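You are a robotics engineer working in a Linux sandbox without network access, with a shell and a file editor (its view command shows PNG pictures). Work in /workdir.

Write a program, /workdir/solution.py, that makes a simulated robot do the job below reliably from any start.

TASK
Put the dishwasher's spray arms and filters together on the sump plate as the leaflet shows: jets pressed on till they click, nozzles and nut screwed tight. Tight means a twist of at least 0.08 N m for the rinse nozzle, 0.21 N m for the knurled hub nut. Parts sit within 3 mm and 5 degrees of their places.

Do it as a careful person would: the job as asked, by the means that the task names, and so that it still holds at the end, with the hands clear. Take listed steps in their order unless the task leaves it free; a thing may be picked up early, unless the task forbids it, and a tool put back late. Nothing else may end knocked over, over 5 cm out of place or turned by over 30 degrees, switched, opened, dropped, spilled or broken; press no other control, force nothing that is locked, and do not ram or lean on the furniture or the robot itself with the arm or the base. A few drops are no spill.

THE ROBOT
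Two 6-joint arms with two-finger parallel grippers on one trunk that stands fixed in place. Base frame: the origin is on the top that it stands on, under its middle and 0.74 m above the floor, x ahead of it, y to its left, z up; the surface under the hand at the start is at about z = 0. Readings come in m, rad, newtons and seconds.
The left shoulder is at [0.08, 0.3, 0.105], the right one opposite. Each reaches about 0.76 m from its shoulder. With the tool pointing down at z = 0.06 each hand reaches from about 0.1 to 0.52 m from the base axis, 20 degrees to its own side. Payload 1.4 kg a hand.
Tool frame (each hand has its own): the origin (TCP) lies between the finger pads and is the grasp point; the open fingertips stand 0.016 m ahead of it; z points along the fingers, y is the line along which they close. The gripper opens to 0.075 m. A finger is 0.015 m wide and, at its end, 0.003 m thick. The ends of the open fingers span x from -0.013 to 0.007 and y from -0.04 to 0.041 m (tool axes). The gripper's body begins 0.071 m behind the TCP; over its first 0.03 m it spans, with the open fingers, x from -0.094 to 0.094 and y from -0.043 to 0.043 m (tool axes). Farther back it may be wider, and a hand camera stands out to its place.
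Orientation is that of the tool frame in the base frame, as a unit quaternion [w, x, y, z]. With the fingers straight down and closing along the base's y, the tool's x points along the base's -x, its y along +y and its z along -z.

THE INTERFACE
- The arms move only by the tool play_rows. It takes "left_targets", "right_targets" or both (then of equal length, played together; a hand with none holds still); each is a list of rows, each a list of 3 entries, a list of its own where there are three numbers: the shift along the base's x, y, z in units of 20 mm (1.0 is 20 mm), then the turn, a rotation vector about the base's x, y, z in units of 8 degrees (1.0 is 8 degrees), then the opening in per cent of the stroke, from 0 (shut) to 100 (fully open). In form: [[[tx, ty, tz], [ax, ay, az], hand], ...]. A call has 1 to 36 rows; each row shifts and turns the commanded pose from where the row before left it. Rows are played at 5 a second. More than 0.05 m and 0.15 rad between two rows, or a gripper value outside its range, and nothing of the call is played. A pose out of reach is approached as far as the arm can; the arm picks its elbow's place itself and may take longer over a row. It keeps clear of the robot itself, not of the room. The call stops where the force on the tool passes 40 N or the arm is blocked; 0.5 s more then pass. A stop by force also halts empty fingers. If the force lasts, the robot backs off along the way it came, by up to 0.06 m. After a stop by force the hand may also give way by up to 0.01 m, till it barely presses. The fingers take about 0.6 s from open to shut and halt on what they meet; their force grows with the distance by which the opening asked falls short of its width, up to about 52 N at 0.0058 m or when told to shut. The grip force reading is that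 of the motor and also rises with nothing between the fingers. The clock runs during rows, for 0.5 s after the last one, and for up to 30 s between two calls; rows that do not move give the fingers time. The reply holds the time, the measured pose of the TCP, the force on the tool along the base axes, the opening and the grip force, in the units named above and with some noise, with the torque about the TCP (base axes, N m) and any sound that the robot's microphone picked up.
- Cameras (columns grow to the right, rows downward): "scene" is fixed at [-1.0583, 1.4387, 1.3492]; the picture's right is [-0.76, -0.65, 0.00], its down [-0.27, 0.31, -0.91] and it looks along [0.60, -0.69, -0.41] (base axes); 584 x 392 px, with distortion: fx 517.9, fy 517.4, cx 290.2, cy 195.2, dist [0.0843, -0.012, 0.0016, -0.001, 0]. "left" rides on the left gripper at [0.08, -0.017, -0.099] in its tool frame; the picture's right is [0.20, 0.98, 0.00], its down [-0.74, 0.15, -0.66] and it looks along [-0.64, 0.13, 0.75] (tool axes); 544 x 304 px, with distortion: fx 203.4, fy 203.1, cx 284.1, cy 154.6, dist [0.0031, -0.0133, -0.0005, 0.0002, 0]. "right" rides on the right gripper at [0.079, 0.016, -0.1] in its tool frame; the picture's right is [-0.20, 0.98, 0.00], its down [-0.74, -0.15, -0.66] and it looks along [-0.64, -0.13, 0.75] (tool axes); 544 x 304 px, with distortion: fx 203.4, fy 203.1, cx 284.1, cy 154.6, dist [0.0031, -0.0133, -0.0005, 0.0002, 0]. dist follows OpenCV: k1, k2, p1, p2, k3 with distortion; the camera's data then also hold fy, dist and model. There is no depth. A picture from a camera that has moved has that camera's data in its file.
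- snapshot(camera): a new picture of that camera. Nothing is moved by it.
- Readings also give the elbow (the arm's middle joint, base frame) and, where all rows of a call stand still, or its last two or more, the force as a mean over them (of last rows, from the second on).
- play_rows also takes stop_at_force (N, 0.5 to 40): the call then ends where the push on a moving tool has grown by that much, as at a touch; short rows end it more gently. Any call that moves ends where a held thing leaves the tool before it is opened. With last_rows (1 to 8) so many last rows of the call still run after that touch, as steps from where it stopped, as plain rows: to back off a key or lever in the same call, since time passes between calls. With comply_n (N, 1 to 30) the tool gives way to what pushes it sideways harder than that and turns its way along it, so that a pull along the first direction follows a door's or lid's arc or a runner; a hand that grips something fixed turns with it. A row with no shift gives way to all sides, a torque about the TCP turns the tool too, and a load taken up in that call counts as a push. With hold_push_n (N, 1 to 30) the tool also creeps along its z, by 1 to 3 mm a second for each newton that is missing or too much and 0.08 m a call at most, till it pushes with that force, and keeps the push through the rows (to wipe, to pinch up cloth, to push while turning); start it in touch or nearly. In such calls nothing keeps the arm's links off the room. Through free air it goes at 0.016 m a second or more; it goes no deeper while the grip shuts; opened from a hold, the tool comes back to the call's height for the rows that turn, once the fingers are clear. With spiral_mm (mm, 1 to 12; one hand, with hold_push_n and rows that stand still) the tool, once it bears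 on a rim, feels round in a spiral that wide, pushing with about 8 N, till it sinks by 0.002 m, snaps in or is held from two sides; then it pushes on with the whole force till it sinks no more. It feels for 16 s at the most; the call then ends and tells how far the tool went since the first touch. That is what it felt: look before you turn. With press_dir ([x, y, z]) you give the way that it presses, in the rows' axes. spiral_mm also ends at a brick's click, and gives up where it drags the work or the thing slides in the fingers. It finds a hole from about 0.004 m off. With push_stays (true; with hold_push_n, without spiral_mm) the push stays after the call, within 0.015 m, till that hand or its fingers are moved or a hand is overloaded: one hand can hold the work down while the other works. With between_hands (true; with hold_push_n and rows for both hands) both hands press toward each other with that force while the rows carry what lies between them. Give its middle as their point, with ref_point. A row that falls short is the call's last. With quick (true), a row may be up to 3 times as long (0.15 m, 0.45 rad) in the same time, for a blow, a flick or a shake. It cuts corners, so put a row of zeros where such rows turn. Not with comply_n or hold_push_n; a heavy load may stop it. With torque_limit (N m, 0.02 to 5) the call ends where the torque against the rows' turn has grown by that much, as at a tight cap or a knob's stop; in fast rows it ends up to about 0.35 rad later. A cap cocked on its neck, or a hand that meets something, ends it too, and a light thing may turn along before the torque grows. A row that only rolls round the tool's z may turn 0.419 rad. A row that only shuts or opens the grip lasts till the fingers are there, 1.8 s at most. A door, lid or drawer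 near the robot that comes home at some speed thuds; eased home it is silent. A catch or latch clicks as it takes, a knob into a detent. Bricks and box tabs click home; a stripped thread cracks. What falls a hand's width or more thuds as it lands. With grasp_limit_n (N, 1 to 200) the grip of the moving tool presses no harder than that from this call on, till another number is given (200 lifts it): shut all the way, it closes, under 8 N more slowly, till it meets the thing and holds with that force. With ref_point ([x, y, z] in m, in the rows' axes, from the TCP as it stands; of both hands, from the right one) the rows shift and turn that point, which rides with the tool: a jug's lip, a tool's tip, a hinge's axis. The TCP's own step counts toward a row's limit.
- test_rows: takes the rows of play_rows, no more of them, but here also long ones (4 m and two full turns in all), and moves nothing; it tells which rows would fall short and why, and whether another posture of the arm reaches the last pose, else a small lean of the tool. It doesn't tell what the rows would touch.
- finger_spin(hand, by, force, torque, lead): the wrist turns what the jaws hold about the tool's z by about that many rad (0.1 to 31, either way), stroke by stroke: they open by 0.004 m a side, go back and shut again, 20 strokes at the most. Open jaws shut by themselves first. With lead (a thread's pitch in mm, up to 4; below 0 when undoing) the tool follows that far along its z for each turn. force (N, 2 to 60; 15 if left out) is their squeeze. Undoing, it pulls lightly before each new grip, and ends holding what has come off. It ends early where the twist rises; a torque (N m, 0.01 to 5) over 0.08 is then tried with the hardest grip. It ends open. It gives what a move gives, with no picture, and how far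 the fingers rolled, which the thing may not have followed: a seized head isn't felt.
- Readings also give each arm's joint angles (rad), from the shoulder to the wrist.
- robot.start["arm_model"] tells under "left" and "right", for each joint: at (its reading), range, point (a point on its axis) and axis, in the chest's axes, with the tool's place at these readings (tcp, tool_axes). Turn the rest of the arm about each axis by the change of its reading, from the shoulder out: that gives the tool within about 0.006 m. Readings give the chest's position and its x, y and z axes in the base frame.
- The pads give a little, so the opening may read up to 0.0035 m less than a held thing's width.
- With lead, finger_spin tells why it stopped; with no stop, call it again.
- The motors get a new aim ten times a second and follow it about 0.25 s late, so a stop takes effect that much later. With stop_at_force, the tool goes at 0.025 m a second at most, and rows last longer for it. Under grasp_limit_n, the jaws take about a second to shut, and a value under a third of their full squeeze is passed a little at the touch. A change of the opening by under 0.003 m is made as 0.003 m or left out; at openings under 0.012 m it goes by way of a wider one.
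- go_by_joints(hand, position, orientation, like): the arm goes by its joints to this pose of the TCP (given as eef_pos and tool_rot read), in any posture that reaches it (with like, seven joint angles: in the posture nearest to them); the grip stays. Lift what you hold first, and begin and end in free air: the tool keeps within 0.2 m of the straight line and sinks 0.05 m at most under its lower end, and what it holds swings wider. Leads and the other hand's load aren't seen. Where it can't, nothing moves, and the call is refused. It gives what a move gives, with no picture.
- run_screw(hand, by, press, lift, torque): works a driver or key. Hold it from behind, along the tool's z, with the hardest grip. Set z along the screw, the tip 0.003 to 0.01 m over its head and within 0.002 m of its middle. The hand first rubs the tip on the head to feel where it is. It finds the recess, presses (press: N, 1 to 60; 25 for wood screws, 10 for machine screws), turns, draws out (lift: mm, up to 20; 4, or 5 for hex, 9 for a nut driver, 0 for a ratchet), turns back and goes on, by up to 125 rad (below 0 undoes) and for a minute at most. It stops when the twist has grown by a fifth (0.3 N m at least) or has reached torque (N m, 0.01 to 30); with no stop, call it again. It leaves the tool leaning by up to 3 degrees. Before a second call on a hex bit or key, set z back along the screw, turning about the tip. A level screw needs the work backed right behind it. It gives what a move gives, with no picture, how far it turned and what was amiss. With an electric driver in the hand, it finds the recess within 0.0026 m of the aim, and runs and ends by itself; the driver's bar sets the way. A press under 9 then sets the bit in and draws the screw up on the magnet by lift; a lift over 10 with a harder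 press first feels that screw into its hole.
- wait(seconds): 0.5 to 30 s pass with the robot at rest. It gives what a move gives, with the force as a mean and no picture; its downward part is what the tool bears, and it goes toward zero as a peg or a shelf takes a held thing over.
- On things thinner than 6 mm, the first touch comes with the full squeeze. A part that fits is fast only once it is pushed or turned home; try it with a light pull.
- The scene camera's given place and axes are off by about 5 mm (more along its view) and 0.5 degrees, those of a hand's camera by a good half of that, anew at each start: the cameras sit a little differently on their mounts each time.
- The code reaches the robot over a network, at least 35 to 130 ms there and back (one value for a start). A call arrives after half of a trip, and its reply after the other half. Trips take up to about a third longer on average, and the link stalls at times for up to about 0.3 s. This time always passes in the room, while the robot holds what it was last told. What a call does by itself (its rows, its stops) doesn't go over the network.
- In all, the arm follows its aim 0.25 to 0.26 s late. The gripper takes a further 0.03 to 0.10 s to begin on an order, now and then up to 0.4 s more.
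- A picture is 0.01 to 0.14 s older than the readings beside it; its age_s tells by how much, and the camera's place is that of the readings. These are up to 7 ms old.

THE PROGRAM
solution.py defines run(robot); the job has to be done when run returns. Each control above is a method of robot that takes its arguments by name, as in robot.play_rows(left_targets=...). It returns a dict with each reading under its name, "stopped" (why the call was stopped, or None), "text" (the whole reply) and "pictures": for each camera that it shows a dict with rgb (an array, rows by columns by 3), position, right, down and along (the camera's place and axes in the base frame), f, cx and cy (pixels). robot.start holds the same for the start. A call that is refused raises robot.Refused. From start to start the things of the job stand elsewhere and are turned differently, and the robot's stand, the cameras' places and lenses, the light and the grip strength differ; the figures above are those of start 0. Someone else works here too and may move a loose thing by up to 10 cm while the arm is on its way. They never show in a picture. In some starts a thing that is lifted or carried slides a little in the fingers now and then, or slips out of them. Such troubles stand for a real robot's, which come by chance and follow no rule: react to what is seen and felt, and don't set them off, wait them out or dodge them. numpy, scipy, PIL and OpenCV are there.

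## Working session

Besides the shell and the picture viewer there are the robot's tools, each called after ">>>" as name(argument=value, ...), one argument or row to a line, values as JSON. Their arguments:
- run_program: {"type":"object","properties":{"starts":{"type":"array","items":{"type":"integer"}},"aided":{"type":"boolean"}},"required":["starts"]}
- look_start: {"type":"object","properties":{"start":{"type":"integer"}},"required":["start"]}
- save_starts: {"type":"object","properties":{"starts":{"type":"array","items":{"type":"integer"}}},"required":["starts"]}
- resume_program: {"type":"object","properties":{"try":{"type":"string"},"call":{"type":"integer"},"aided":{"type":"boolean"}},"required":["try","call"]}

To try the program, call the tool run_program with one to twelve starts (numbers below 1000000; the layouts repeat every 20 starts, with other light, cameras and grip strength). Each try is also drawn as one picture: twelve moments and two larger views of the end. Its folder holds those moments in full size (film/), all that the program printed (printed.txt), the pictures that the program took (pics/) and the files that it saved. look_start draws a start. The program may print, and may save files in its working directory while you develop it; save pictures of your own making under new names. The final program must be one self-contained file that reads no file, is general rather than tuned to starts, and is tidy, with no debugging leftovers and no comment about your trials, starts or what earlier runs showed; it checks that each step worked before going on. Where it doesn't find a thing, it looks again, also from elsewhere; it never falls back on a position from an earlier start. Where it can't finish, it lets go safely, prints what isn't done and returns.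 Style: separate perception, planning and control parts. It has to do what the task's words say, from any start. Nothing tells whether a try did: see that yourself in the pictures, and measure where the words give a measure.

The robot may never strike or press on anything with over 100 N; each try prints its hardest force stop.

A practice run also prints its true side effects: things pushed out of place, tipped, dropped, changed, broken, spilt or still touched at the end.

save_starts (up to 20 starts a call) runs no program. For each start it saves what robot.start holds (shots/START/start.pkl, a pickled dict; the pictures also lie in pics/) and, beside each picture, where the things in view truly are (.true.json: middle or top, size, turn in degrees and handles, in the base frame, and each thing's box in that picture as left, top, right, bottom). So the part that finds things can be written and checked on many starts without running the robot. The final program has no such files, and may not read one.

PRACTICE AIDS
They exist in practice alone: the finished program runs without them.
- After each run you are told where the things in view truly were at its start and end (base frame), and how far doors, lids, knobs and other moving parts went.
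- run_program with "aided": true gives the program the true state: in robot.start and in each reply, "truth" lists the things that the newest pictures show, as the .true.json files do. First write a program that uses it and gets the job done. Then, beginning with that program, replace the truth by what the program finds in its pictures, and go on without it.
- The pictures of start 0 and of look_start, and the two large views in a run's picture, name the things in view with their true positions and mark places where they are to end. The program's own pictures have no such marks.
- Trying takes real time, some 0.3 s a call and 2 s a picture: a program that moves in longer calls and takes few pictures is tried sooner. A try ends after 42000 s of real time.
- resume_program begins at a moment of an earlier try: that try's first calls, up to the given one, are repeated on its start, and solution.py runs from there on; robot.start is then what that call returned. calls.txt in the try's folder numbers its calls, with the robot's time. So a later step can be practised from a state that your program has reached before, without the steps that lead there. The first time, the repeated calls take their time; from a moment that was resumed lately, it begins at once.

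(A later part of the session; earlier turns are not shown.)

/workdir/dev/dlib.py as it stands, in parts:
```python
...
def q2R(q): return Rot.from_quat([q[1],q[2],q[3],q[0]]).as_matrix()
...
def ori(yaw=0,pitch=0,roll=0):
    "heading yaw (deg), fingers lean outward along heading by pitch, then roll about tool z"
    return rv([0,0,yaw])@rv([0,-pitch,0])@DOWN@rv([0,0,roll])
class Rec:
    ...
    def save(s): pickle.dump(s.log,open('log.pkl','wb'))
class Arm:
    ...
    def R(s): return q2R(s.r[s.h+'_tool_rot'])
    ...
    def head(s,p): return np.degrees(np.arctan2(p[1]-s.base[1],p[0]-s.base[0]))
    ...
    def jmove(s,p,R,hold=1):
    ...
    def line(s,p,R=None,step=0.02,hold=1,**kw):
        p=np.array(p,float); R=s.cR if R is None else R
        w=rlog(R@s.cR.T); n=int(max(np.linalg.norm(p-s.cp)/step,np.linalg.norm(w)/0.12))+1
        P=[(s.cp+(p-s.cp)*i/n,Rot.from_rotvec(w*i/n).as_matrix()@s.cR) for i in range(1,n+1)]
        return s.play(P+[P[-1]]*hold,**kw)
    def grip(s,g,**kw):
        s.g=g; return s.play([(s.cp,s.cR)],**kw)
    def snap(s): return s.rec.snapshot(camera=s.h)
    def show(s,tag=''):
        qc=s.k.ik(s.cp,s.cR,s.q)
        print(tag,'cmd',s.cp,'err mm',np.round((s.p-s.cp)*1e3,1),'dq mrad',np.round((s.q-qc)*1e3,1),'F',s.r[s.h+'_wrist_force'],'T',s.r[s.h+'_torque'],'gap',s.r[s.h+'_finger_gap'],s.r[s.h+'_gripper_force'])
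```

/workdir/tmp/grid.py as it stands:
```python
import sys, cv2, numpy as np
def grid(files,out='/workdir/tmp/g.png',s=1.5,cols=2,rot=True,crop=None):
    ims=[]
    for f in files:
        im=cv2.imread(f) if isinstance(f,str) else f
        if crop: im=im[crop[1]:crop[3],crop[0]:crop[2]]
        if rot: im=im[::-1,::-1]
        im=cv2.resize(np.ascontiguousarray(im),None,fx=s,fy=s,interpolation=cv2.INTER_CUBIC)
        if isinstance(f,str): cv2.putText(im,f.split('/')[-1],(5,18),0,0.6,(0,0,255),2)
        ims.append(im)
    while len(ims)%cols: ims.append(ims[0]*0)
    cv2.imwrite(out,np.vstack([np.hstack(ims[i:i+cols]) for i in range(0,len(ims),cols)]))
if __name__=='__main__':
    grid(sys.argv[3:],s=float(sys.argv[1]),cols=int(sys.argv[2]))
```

View /workdir/tmp/g.png

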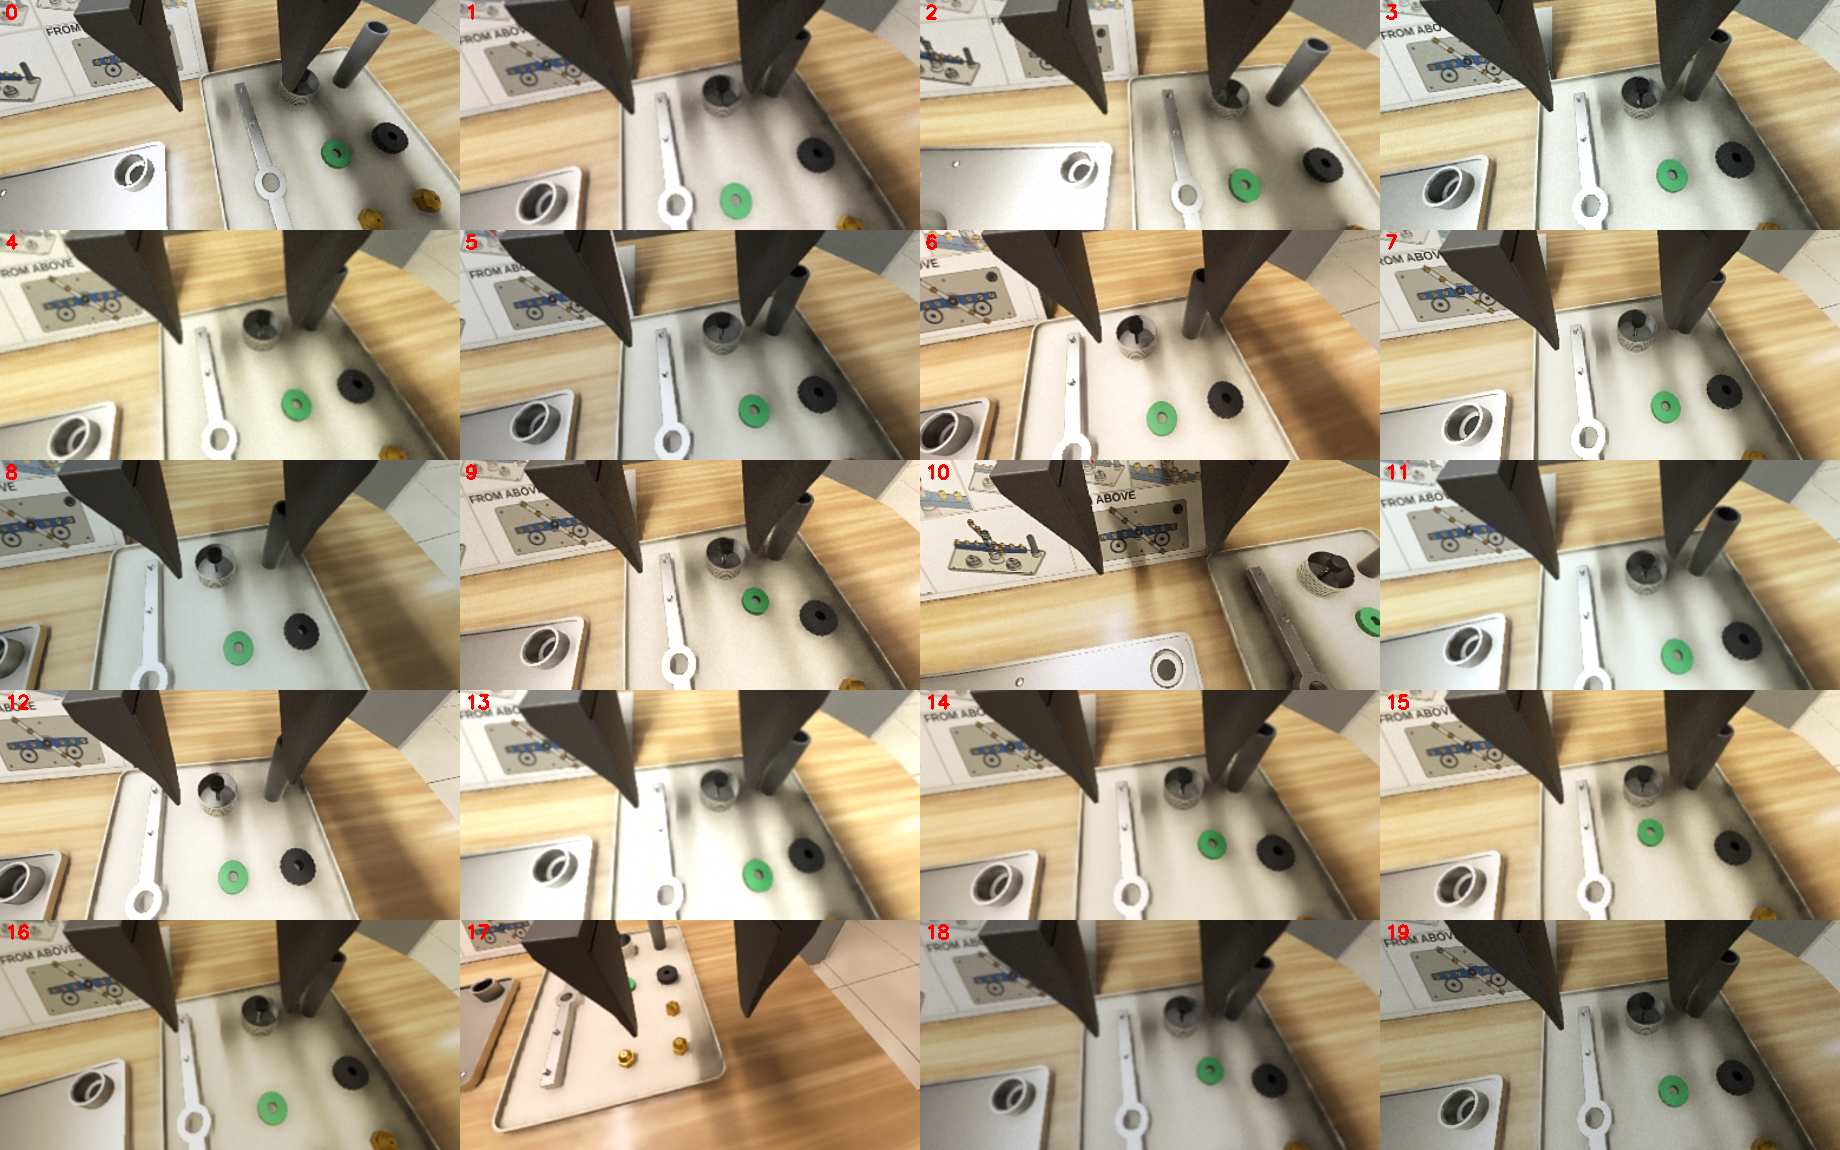

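```bash
cd /workdir; cat > solution.py <<'E'
import sys; sys.path.insert(0,'/workdir/dev')
from dlib import *
def run(robot):
    rec=Rec(robot); L=Arm(rec,'left'); R=Arm(rec,'right')
    def go(A,p,pitch,roll=0,snap=True):
        if A.jmove(p,ori(A.head(p),pitch,roll),hold=2):
            if snap: A.snap()
    try:
        # fingers at several gaps
        for A,sg in ((L,1),(R,-1)):
            go(A,[0.27,0.32*sg,0.09],-10,0,False)
            for g in (100,66,33,15,0):
                A.grip(g); A.line(A.cp); A.snap(); A.show('gap')
            A.grip(100)
        # each hand seen by the other
        go(L,[0.22,0.12,0.17],10,0,False); 
        R.jmove([0.22,-0.12,0.10],ori(90,20),hold=2); R.snap()
        for roll in (-40,50,100):
            go(L,[0.22,0.12,0.15],5,roll,False); R.snap()
        R.jmove([0.26,-0.2,0.15],ori(30,10),hold=2)
        go(L,[0.3,0.25,0.15],10,0,False)
        A=R
        go(R,[0.33,-0.3,0.15],5)
        go(R,[0.28,-0.37,0.06],20)
        go(R,[0.33,-0.37,0.06],30)
        go(R,[0.35,-0.37,0.05],0)
        go(R,[0.39,-0.33,0.07],25)
        go(R,[0.40,-0.33,0.13],10,0,False)
        go(R,[0.46,-0.39,0.14],20)
        go(R,[0.36,-0.26,0.12],0,0,False)
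        go(R,[0.38,-0.26,0.06],0,0)
        go(R,[0.30,-0.26,0.06],20,0)
        go(R,[0.34,-0.27,0.10],0,-80)
        go(R,[0.33,-0.2,0.15],10)
        go(R,[0.30,0.,0.19],15,0)
        go(R,[0.24,-0.10,0.17],15,0)
        go(R,[0.24,-0.10,0.10],15,0)
        go(R,[0.24,-0.10,0.06],30,0)
        go(R,[0.28,-0.12,0.06],0,0)
        go(R,[0.385,-0.14,0.07],0,0)
        go(R,[0.385,-0.14,0.07],25,0)
        go(R,[0.33,-0.15,0.19],20,0)
        go(R,[0.33,-0.02,0.18],15,0)
        go(R,[0.33,-0.02,0.18],35,0)
        go(R,[0.33,-0.3,0.19],15,0,False)
        # wash tray seen by left
        go(L,[0.33,0.3,0.15],5)
        go(L,[0.30,0.34,0.06],20)
        go(L,[0.40,0.36,0.06],10)
        go(L,[0.46,0.345,0.08],15)
        go(L,[0.38,0.23,0.08],20)
        go(L,[0.35,0.24,0.09],0,80)
        go(L,[0.33,0.3,0.15],5,0,False)
    finally: rec.save()
E
```

```text
(no output)
```

>>> run_program(
  starts=[3],
  aided=true,
)

```text
start 3: the program ran to its end; ended at 105 s after 101 calls; force stops 0; side effects: none; picture: runs/006_start3/film.png
truly, at the start (base frame, m): sump plate middle [0.332, -0.01, 0.07], turned -90.0 degrees; filter cup middle [0.45, 0.345, 0.025], turned -90.0 degrees; filter cup middle [0.445, -0.335, 0.025], turned -90.0 degrees; overflow pipe middle [0.445, -0.402, 0.051], turned -90.0 degrees; bearing bush middle [0.388, 0.368, 0.01], turned -90.0 degrees; wash arm middle [0.35, 0.228, 0.017], turned 0.0 degrees; spacer sleeve middle [0.386, 0.289, 0.016], turned 28.0 degrees; rinse arm middle [0.35, -0.265, 0.015], turned 0.0 degrees; top collar middle [0.36, -0.342, 0.008], turned -90.0 degrees; knurled hub nut middle [0.36, -0.404, 0.012], turned -90.0 degrees; wash jet middle [0.242, 0.37, 0.013], turned -90.0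 degrees; wash jet middle [0.242, 0.315, 0.013], turned -90.0 degrees; wash jet middle [0.288, 0.37, 0.013], turned -90.0 degrees; wash jet middle [0.288, 0.315, 0.013], turned -90.0 degrees; wash jet middle [0.334, 0.37, 0.013], turned -90.0 degrees; wash jet middle [0.334, 0.315, 0.013], turned -90.0 degrees
truly, at the end (base frame, m): sump plate middle [0.332, -0.01, 0.07], turned -90.0 degrees; filter cup middle [0.45, 0.345, 0.025], turned -90.0 degrees; filter cup middle [0.445, -0.335, 0.025], turned -90.0 degrees; overflow pipe middle [0.445, -0.402, 0.051], turned -90.0 degrees; bearing bush middle [0.388, 0.368, 0.01], turned -90.0 degrees; wash arm middle [0.35, 0.228, 0.017], turned 0.0 degrees; spacer sleeve middle [0.386, 0.289, 0.016], turned 28.0 degrees; rinse arm middle [0.35, -0.265, 0.015], turned 0.0 degrees; top collar middle [0.36, -0.342, 0.008], turned -90.0 degrees; knurled hub nut middle [0.36, -0.404, 0.012], turned -90.0 degrees; wash jet middle [0.242, 0.37, 0.013], turned -90.0 degrees; wash jet middle [0.242, 0.315, 0.013], turned -90.0 degrees; wash jet middle [0.288, 0.37, 0.013], turned -90.0 degrees; wash jet middle [0.288, 0.315, 0.013], turned -90.0 degrees; wash jet middle [0.334, 0.37, 0.013], turned -90.0 degrees; wash jet middle [0.334, 0.315, 0.013], turned -90.0 degrees
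gap cmd [0.27 0.32 0.09] err mm [-0.1 -3.7 -2.2] dq mrad [13.4 10.4  0.5  1.  -3.8  9.8] F [3.1, -0.6, 0.3] T [-0.01, 0.07, 0.03] gap 0.0749 0.0
gap cmd [0.27 0.32 0.09] err mm [-0.3 -3.7 -2. ] dq mrad [13.4  4.4  4.5 -2.  -3.8  9.8] F [2.4, -0.2, 0.3] T [-0.04, -0.01, 0.02] gap 0.05 0.0
gap cmd [0.27 0.32 0.09] err mm [-0.6 -3.8 -2.1] dq mrad [15.4  3.4  5.5 -2.  -1.8  9.8] F [1.5, 1.0, 0.2] T [-0.01, 0.03, -0.04] gap 0.0248 0.1
gap cmd [0.27 0.32 0.09] err mm [-0.2 -2.9 -2.1] dq mrad [ 9.4  3.4  5.5 -4.  -3.8  4.8] F [1.3, 0.2, -0.2] T [0.01, 0.04, 0.01] gap 0.0112 0.1
gap cmd [0.27 0.32 0.09] err mm [-0.2 -3.1 -2.1] dq mrad [13.4  3.4  5.5 -4.   0.2  8.8] F [0.9, 0.4, -0.1] T [0.0, -0.02, 0.0] gap 0.0 46.3
gap cmd [ 0.27 -0.32  0.09] err mm [-1.4  2.5  0.1] dq mrad [ 8.7 -0.1  0.   7.   0.2  7.1] F [1.2, 1.0, 1.0] T [-0.03, 0.02, -0.01] gap 0.0749 0.0
gap cmd [ 0.27 -0.32  0.09] err mm [-1.4  2.5  0.1] dq mrad [8.7 1.9 0.  7.  0.2 7.1] F [0.9, 1.3, 0.1] T [0.0, 0.0, -0.04] gap 0.05 0.0
gap cmd [ 0.27 -0.32  0.09] err mm [-1.5  2.5  0.1] dq mrad [ 8.7 -0.1  0.   7.   0.2  7.1] F [1.4, -0.2, -0.2] T [0.03, 0.02, -0.06] gap 0.0248 0.0
gap cmd [ 0.27 -0.32  0.09] err mm [-1.5  2.5  0.1] dq mrad [ 8.7 -0.1  0.   7.   0.2  7.1] F [0.8, 0.0, 0.5] T [0.01, 0.03, -0.03] gap 0.0112 0.1
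gap cmd [ 0.27 -0.32  0.09] err mm [-1.2  1.6 -0.2] dq mrad [ 5.7 -0.1  2.   3.  -1.8  3.1] F [1.3, 0.2, 0.8] T [0.01, -0.02, -0.03] gap 0.0 46.1
```

```bash
cd /workdir/runs/006_start3/pics; ls *.png | tr '\n' ' '; F=($(ls *.png | grep -v 000_)); python3 /workdir/tmp/grid.py 1.1 3 ${F[0]} ${F[2]} ${F[4]} ${F[5]} ${F[7]} ${F[9]} ${F[10]} ${F[11]} ${F[12]}
```

```text
000_left.png 000_right.png 000_scene.png 004_left.png 008_left.png 011_left.png 014_left.png 018_left.png 023_right.png 027_right.png 030_right.png 033_right.png 037_right.png 042_right.png 044_right.png 047_right.png 049_right.png 055_right.png 057_right.png 059_right.png 062_right.png 064_right.png 067_right.png 071_right.png 073_right.png 076_right.png 078_right.png 081_right.png 083_right.png 085_right.png 087_right.png 090_right.png 092_right.png 094_right.png 097_right.png 099_right.png 101_right.png 105_left.png 107_left.png 109_left.png 112_left.png 114_left.png 117_left.png 
```

View /workdir/tmp/g.png

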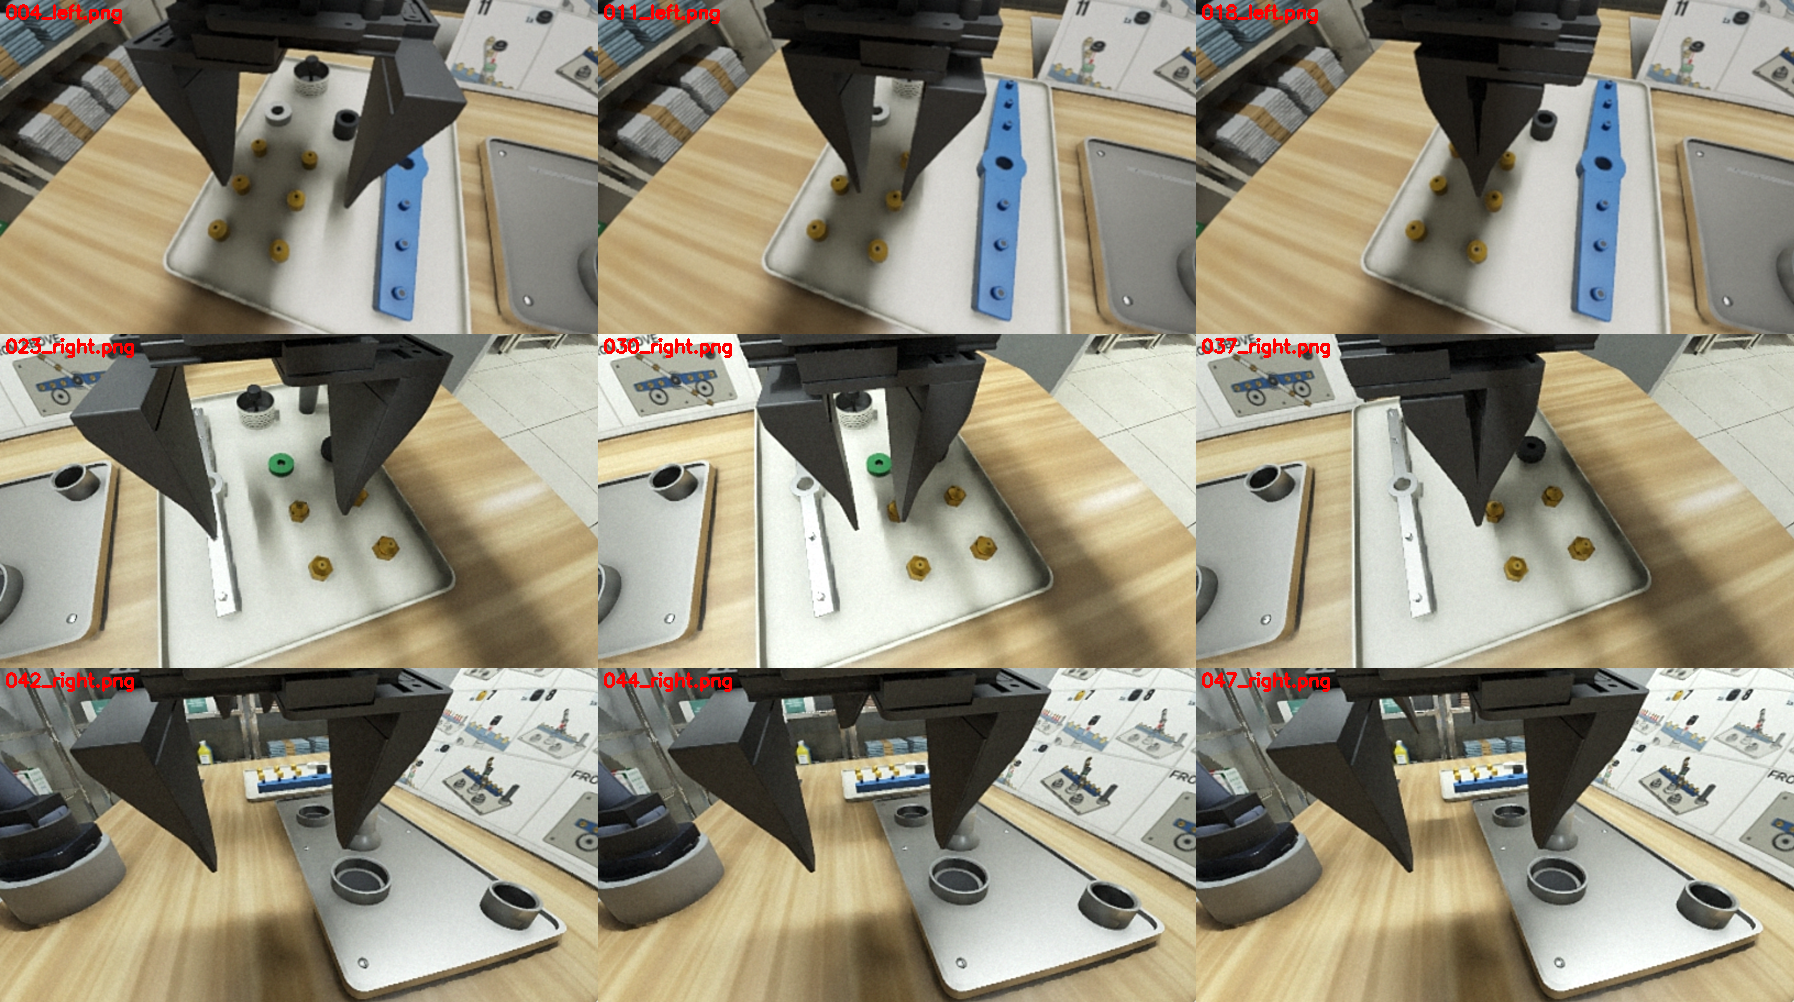

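```bash
cd /workdir/runs/006_start3/pics; python3 /workdir/tmp/grid.py 1.1 3 057_right.png 059_right.png 064_right.png 067_right.png 071_right.png 073_right.png 076_right.png 083_right.png 087_right.png 090_right.png 094_right.png 101_right.png
```

```text
(no output)
```

View /workdir/tmp/g.png

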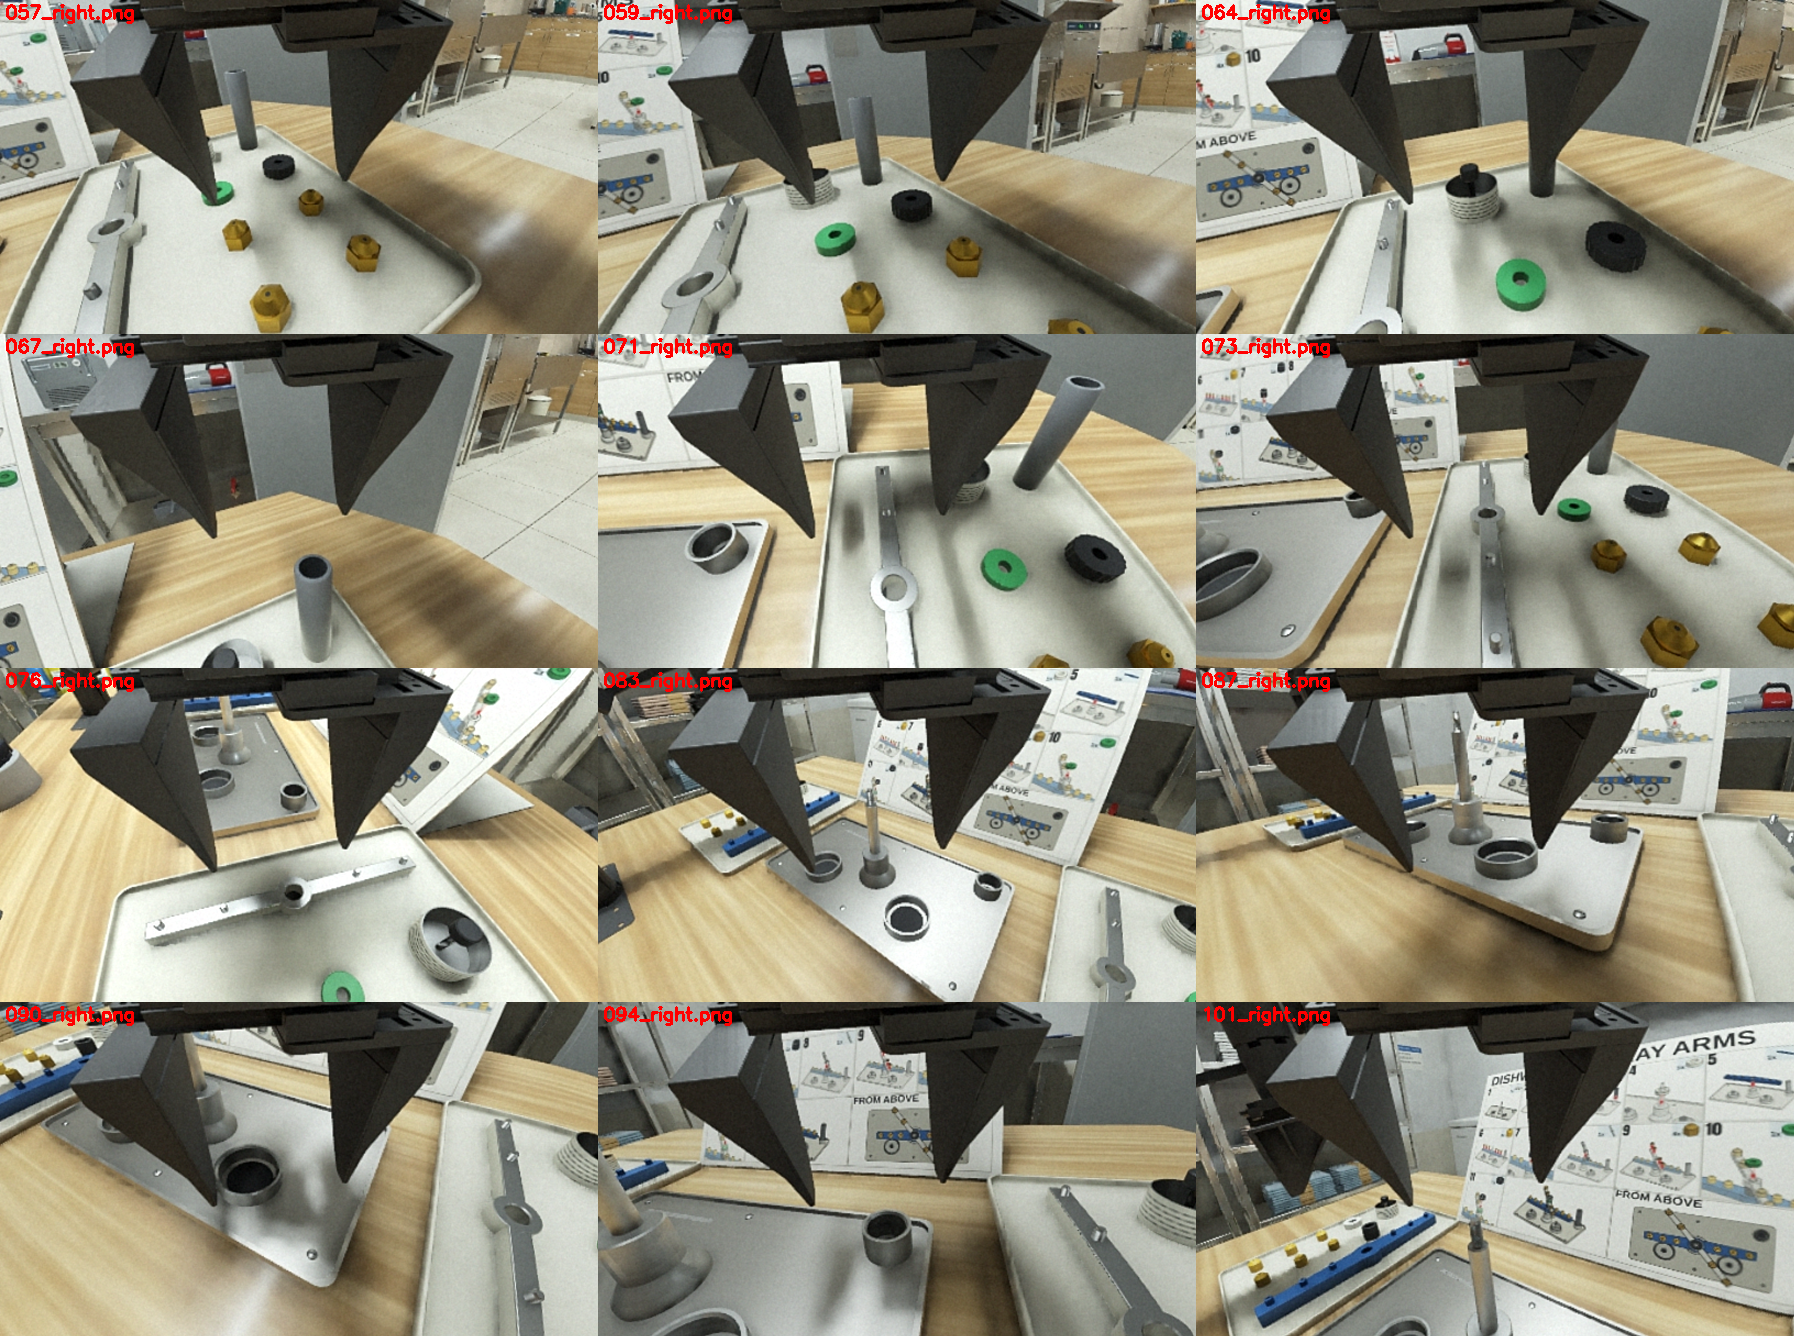

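```bash
cd /workdir; cat > tmp/zoom.py <<'E'
import cv2, numpy as np
def zoom(im,box,s,gamma=1.0,step=20):
    "box in raw pixel coords; output is turned by 180 deg with raw-coordinate ticks"
    if isinstance(im,str): im=cv2.imread(im)
    x0,y0,x1,y1=box
    c=(255*(im[y0:y1,x0:x1]/255.)**gamma).astype(np.uint8)
    c=cv2.resize(np.ascontiguousarray(c[::-1,::-1]),None,fx=s,fy=s,interpolation=cv2.INTER_CUBIC)
    for x in range((x0//step+1)*step,x1,step):
        X=int((x1-1-x+0.5)*s); cv2.putText(c,str(x),(X-12,12),0,0.4,(0,0,255),1)
        for y in range((y0//step+1)*step,y1,step):
            Y=int((y1-1-y+0.5)*s); cv2.circle(c,(X,Y),1,(0,0,255),-1); cv2.putText(c,str(y),(0,Y+4),0,0.4,(0,0,255),1)
    return c
E
python3 - <<'E'
import sys; sys.path.insert(0,'tmp')
from zoom import *
import glob
# max over many pictures separates the hand from the background
d='runs/006_start3/pics/'
fs=sorted(glob.glob(d+'*_right.png'))[6:]
st=np.stack([cv2.imread(f) for f in fs]).astype(float)
m=st.mean(0).astype(np.uint8)
a=zoom(m,(120,100,500,304),4,0.6)
b=zoom(d+'030_right.png',(120,100,500,304),4,0.6)
cv2.imwrite('tmp/g.png',np.vstack([a,b]))
E
```

```text
(no output)
```

View /workdir/tmp/g.png

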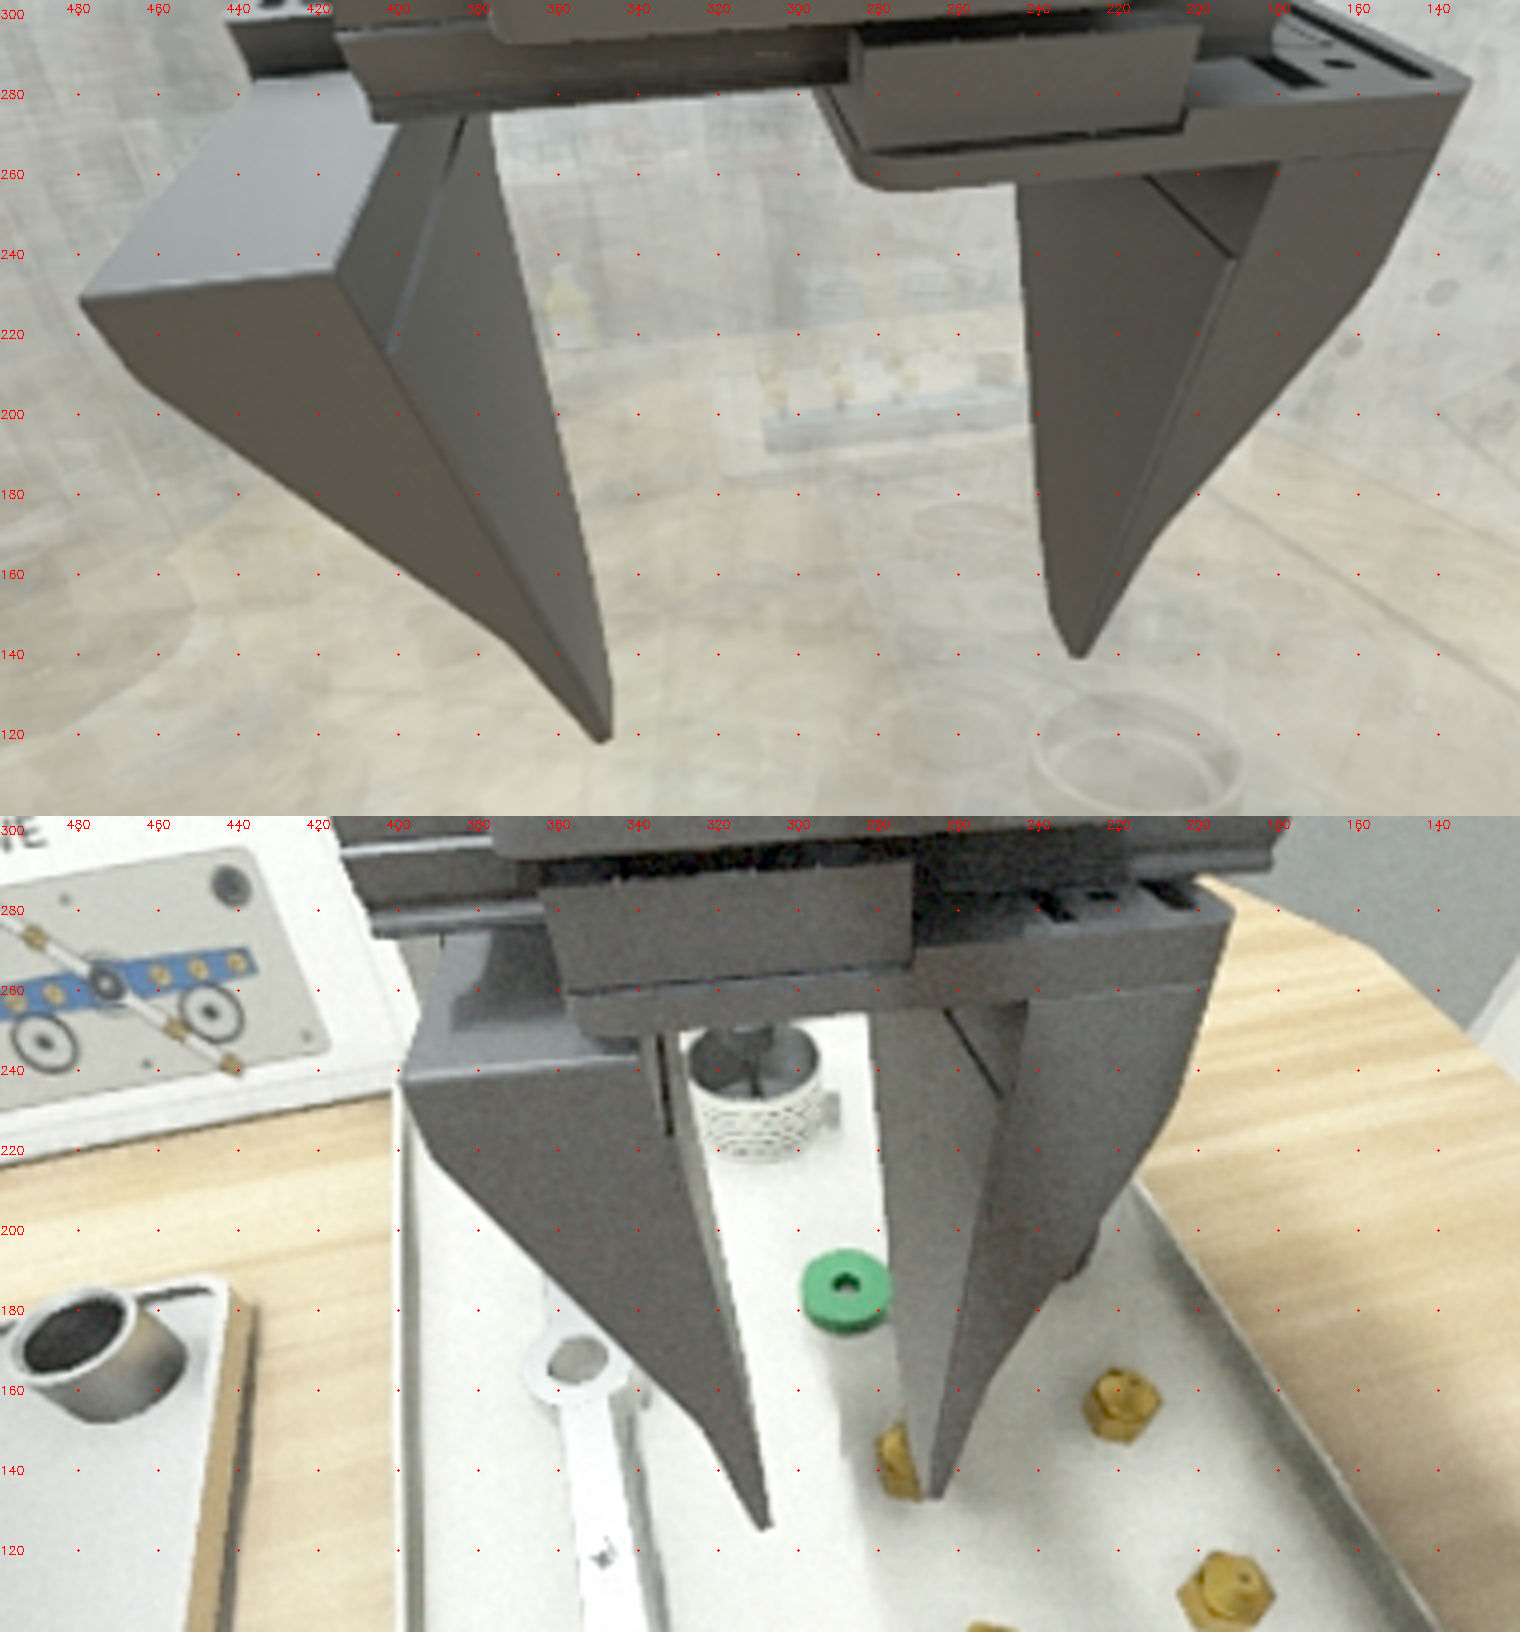

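```bash
cd /workdir; cat > tmp/tri.py <<'E'
import sys; sys.path.insert(0,'dev')
from dlib import *
import cv2
log=pickle.load(open('runs/006_start3/log.pkl','rb'))
# camera mount in the tool frame from readings
for h in ('left','right'):
    Ts=[];r0=None
    for n,k,r in log:
        if h+'_eef_pos' in r: r0=r
        if n=='snapshot' and k['camera']==h:
            p=r['pictures'][h]; R=q2R(r0[h+'_tool_rot']); C=np.array([p['right'],p['down'],p['along']]).T
            Ts.append(np.c_[R.T@C,1e3*R.T@(p['position']-np.array(r0[h+'_eef_pos']))])
    M=np.mean(Ts,0); print(h,'\n',M,'\n',np.std(Ts,0)[:,3])
K=np.array([[p['f'],0,p['cx']],[0,p['fy'],p['cy']],[0,0,1]])
def ray(X,Y):
    n=cv2.undistortPoints(np.array([[[499.5-X/4,303.5-Y/4]]]),K,p['dist'])[0,0]; d=M[:,:3]@[n[0],n[1],1]; return d/np.linalg.norm(d)
def tri(a,b,sg):
    d1=ray(*a);d2=ray(b[0],b[1]-816); o1=M[:,3]-[0,sg*37.5,0]; o2=M[:,3]-[0,sg*12.4,0]
    t=np.linalg.lstsq(np.c_[d1,-d2],o2-o1,rcond=None)[0]; return np.round(o1+d1*t[0],1),round(np.linalg.norm(o1+d1*t[0]-o2-d2*t[1]),2)
def plane(a,sg):
    d=ray(*a); o=M[:,3]-[0,sg*37.5,0]; return np.round(o-d*o[1]/d[1],1)
for nme,a,b in [('tip',(597,743),(762,1530)),('lo',(510,642),(703,1420)),('hi',(140,382),(434,1162)),('oc',(78,299),(403,1081)),('ic',(337,272),(640,1062))]: print('A',nme,tri(a,b,1))
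for a in [(612,738),(611,680),(490,115),(337,272)]: print('A plane',plane(a,1))
for nme,a,b in [('tip',(1087,657),(943,1497)),('lo',(1165,528),(985,1385)),('hi',(1372,285),(1178,1100)),('oc',(1440,148),(1214,985)),('oc2',(1472,80),(1234,912)),('ic',(1281,162),(1028,999)),('sl',(862,186),(583,1028))]: print('B',nme,tri(a,b,-1))
for a in [(1070,658),(1050,608),(1016,183),(1281,162)]: print('B plane',plane(a,-1))
print('rail',[np.round(M[:,3]+ray(*a)*(-71-M[2,3])/ray(*a)[2],1) for a in [(372,122),(815,85),(1275,50)]])
for i in (0,5,10,17): print(pickle.load(open(f'shots/{i}/start.pkl','rb'))['text'].split('\n')[9:11])
E
python3 tmp/tri.py
```

```text
left 
 [[   0.2039   -0.7386   -0.6426   79.1338]
 [   0.979     0.1535    0.1343  -16.9437]
 [  -0.0006   -0.6564    0.7544 -100.226 ]] 
 [0.3722 0.1863 0.1455]
right 
 [[ -0.2025  -0.7386  -0.643   79.9294]
 [  0.9793  -0.1533  -0.1323  15.8676]
 [ -0.0009  -0.6565   0.7543 -99.002 ]] 
 [0.499  0.7133 0.3447]
A tip (array([9.1, 4.7, 8.6]), np.float64(0.06))
A lo (array([  7.3,  10. , -15.5]), np.float64(1.06))
A hi (array([  7. ,  28.6, -57.6]), np.float64(0.2))
A oc (array([  8.1,  27.8, -66.1]), np.float64(0.06))
A ic (array([  6.9,   8.4, -65.5]), np.float64(0.28))
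A plane [16.   0.  -2.5]
A plane [ 6.5  0.  -2.9]
A plane [-32.9   0.  -64. ]
A plane [ 27.3   0.  -74.8]
B tip (array([ 7.1, -0.4, 11.3]), np.float64(0.14))
B lo (array([ 12.6,  -1.3, -24.1]), np.float64(1.71))
B hi (array([  3.5, -23.8, -50.9]), np.float64(2.43))
B oc (array([  5.4, -22.1, -67. ]), np.float64(0.25))
B oc2 (array([  5.6, -21.7, -73.3]), np.float64(0.09))
B ic (array([  8.5,  -1.8, -68.2]), np.float64(0.07))
B sl (array([  3.9,  37.6, -67.3]), np.float64(0.1))
B plane [ 3.1  0.  16.7]
B plane [-7.6  0.  15.4]
B plane [-52.1   0.  -42.3]
B plane [ 10.8   0.  -69.2]
rail [array([-11. ,  43.9, -71. ]), array([-12. ,   1.7, -71. ]), array([-13.5, -50.4, -71. ])]
['right_eef_pos: [0.3977, -0.2959, 0.1208]', 'right_tool_rot: [-0.013, 0.0, 1.0, 0.003]']
['right_eef_pos: [0.3952, -0.2961, 0.1234]', 'right_tool_rot: [-0.017, 0.0, 1.0, 0.002]']
['right_eef_pos: [0.3978, -0.2959, 0.1207]', 'right_tool_rot: [-0.013, 0.001, 1.0, 0.003]']
['right_eef_pos: [0.2117, -0.5163, 0.1202]', 'right_tool_rot: [-0.004, 0.0, 1.0, -0.003]']
```

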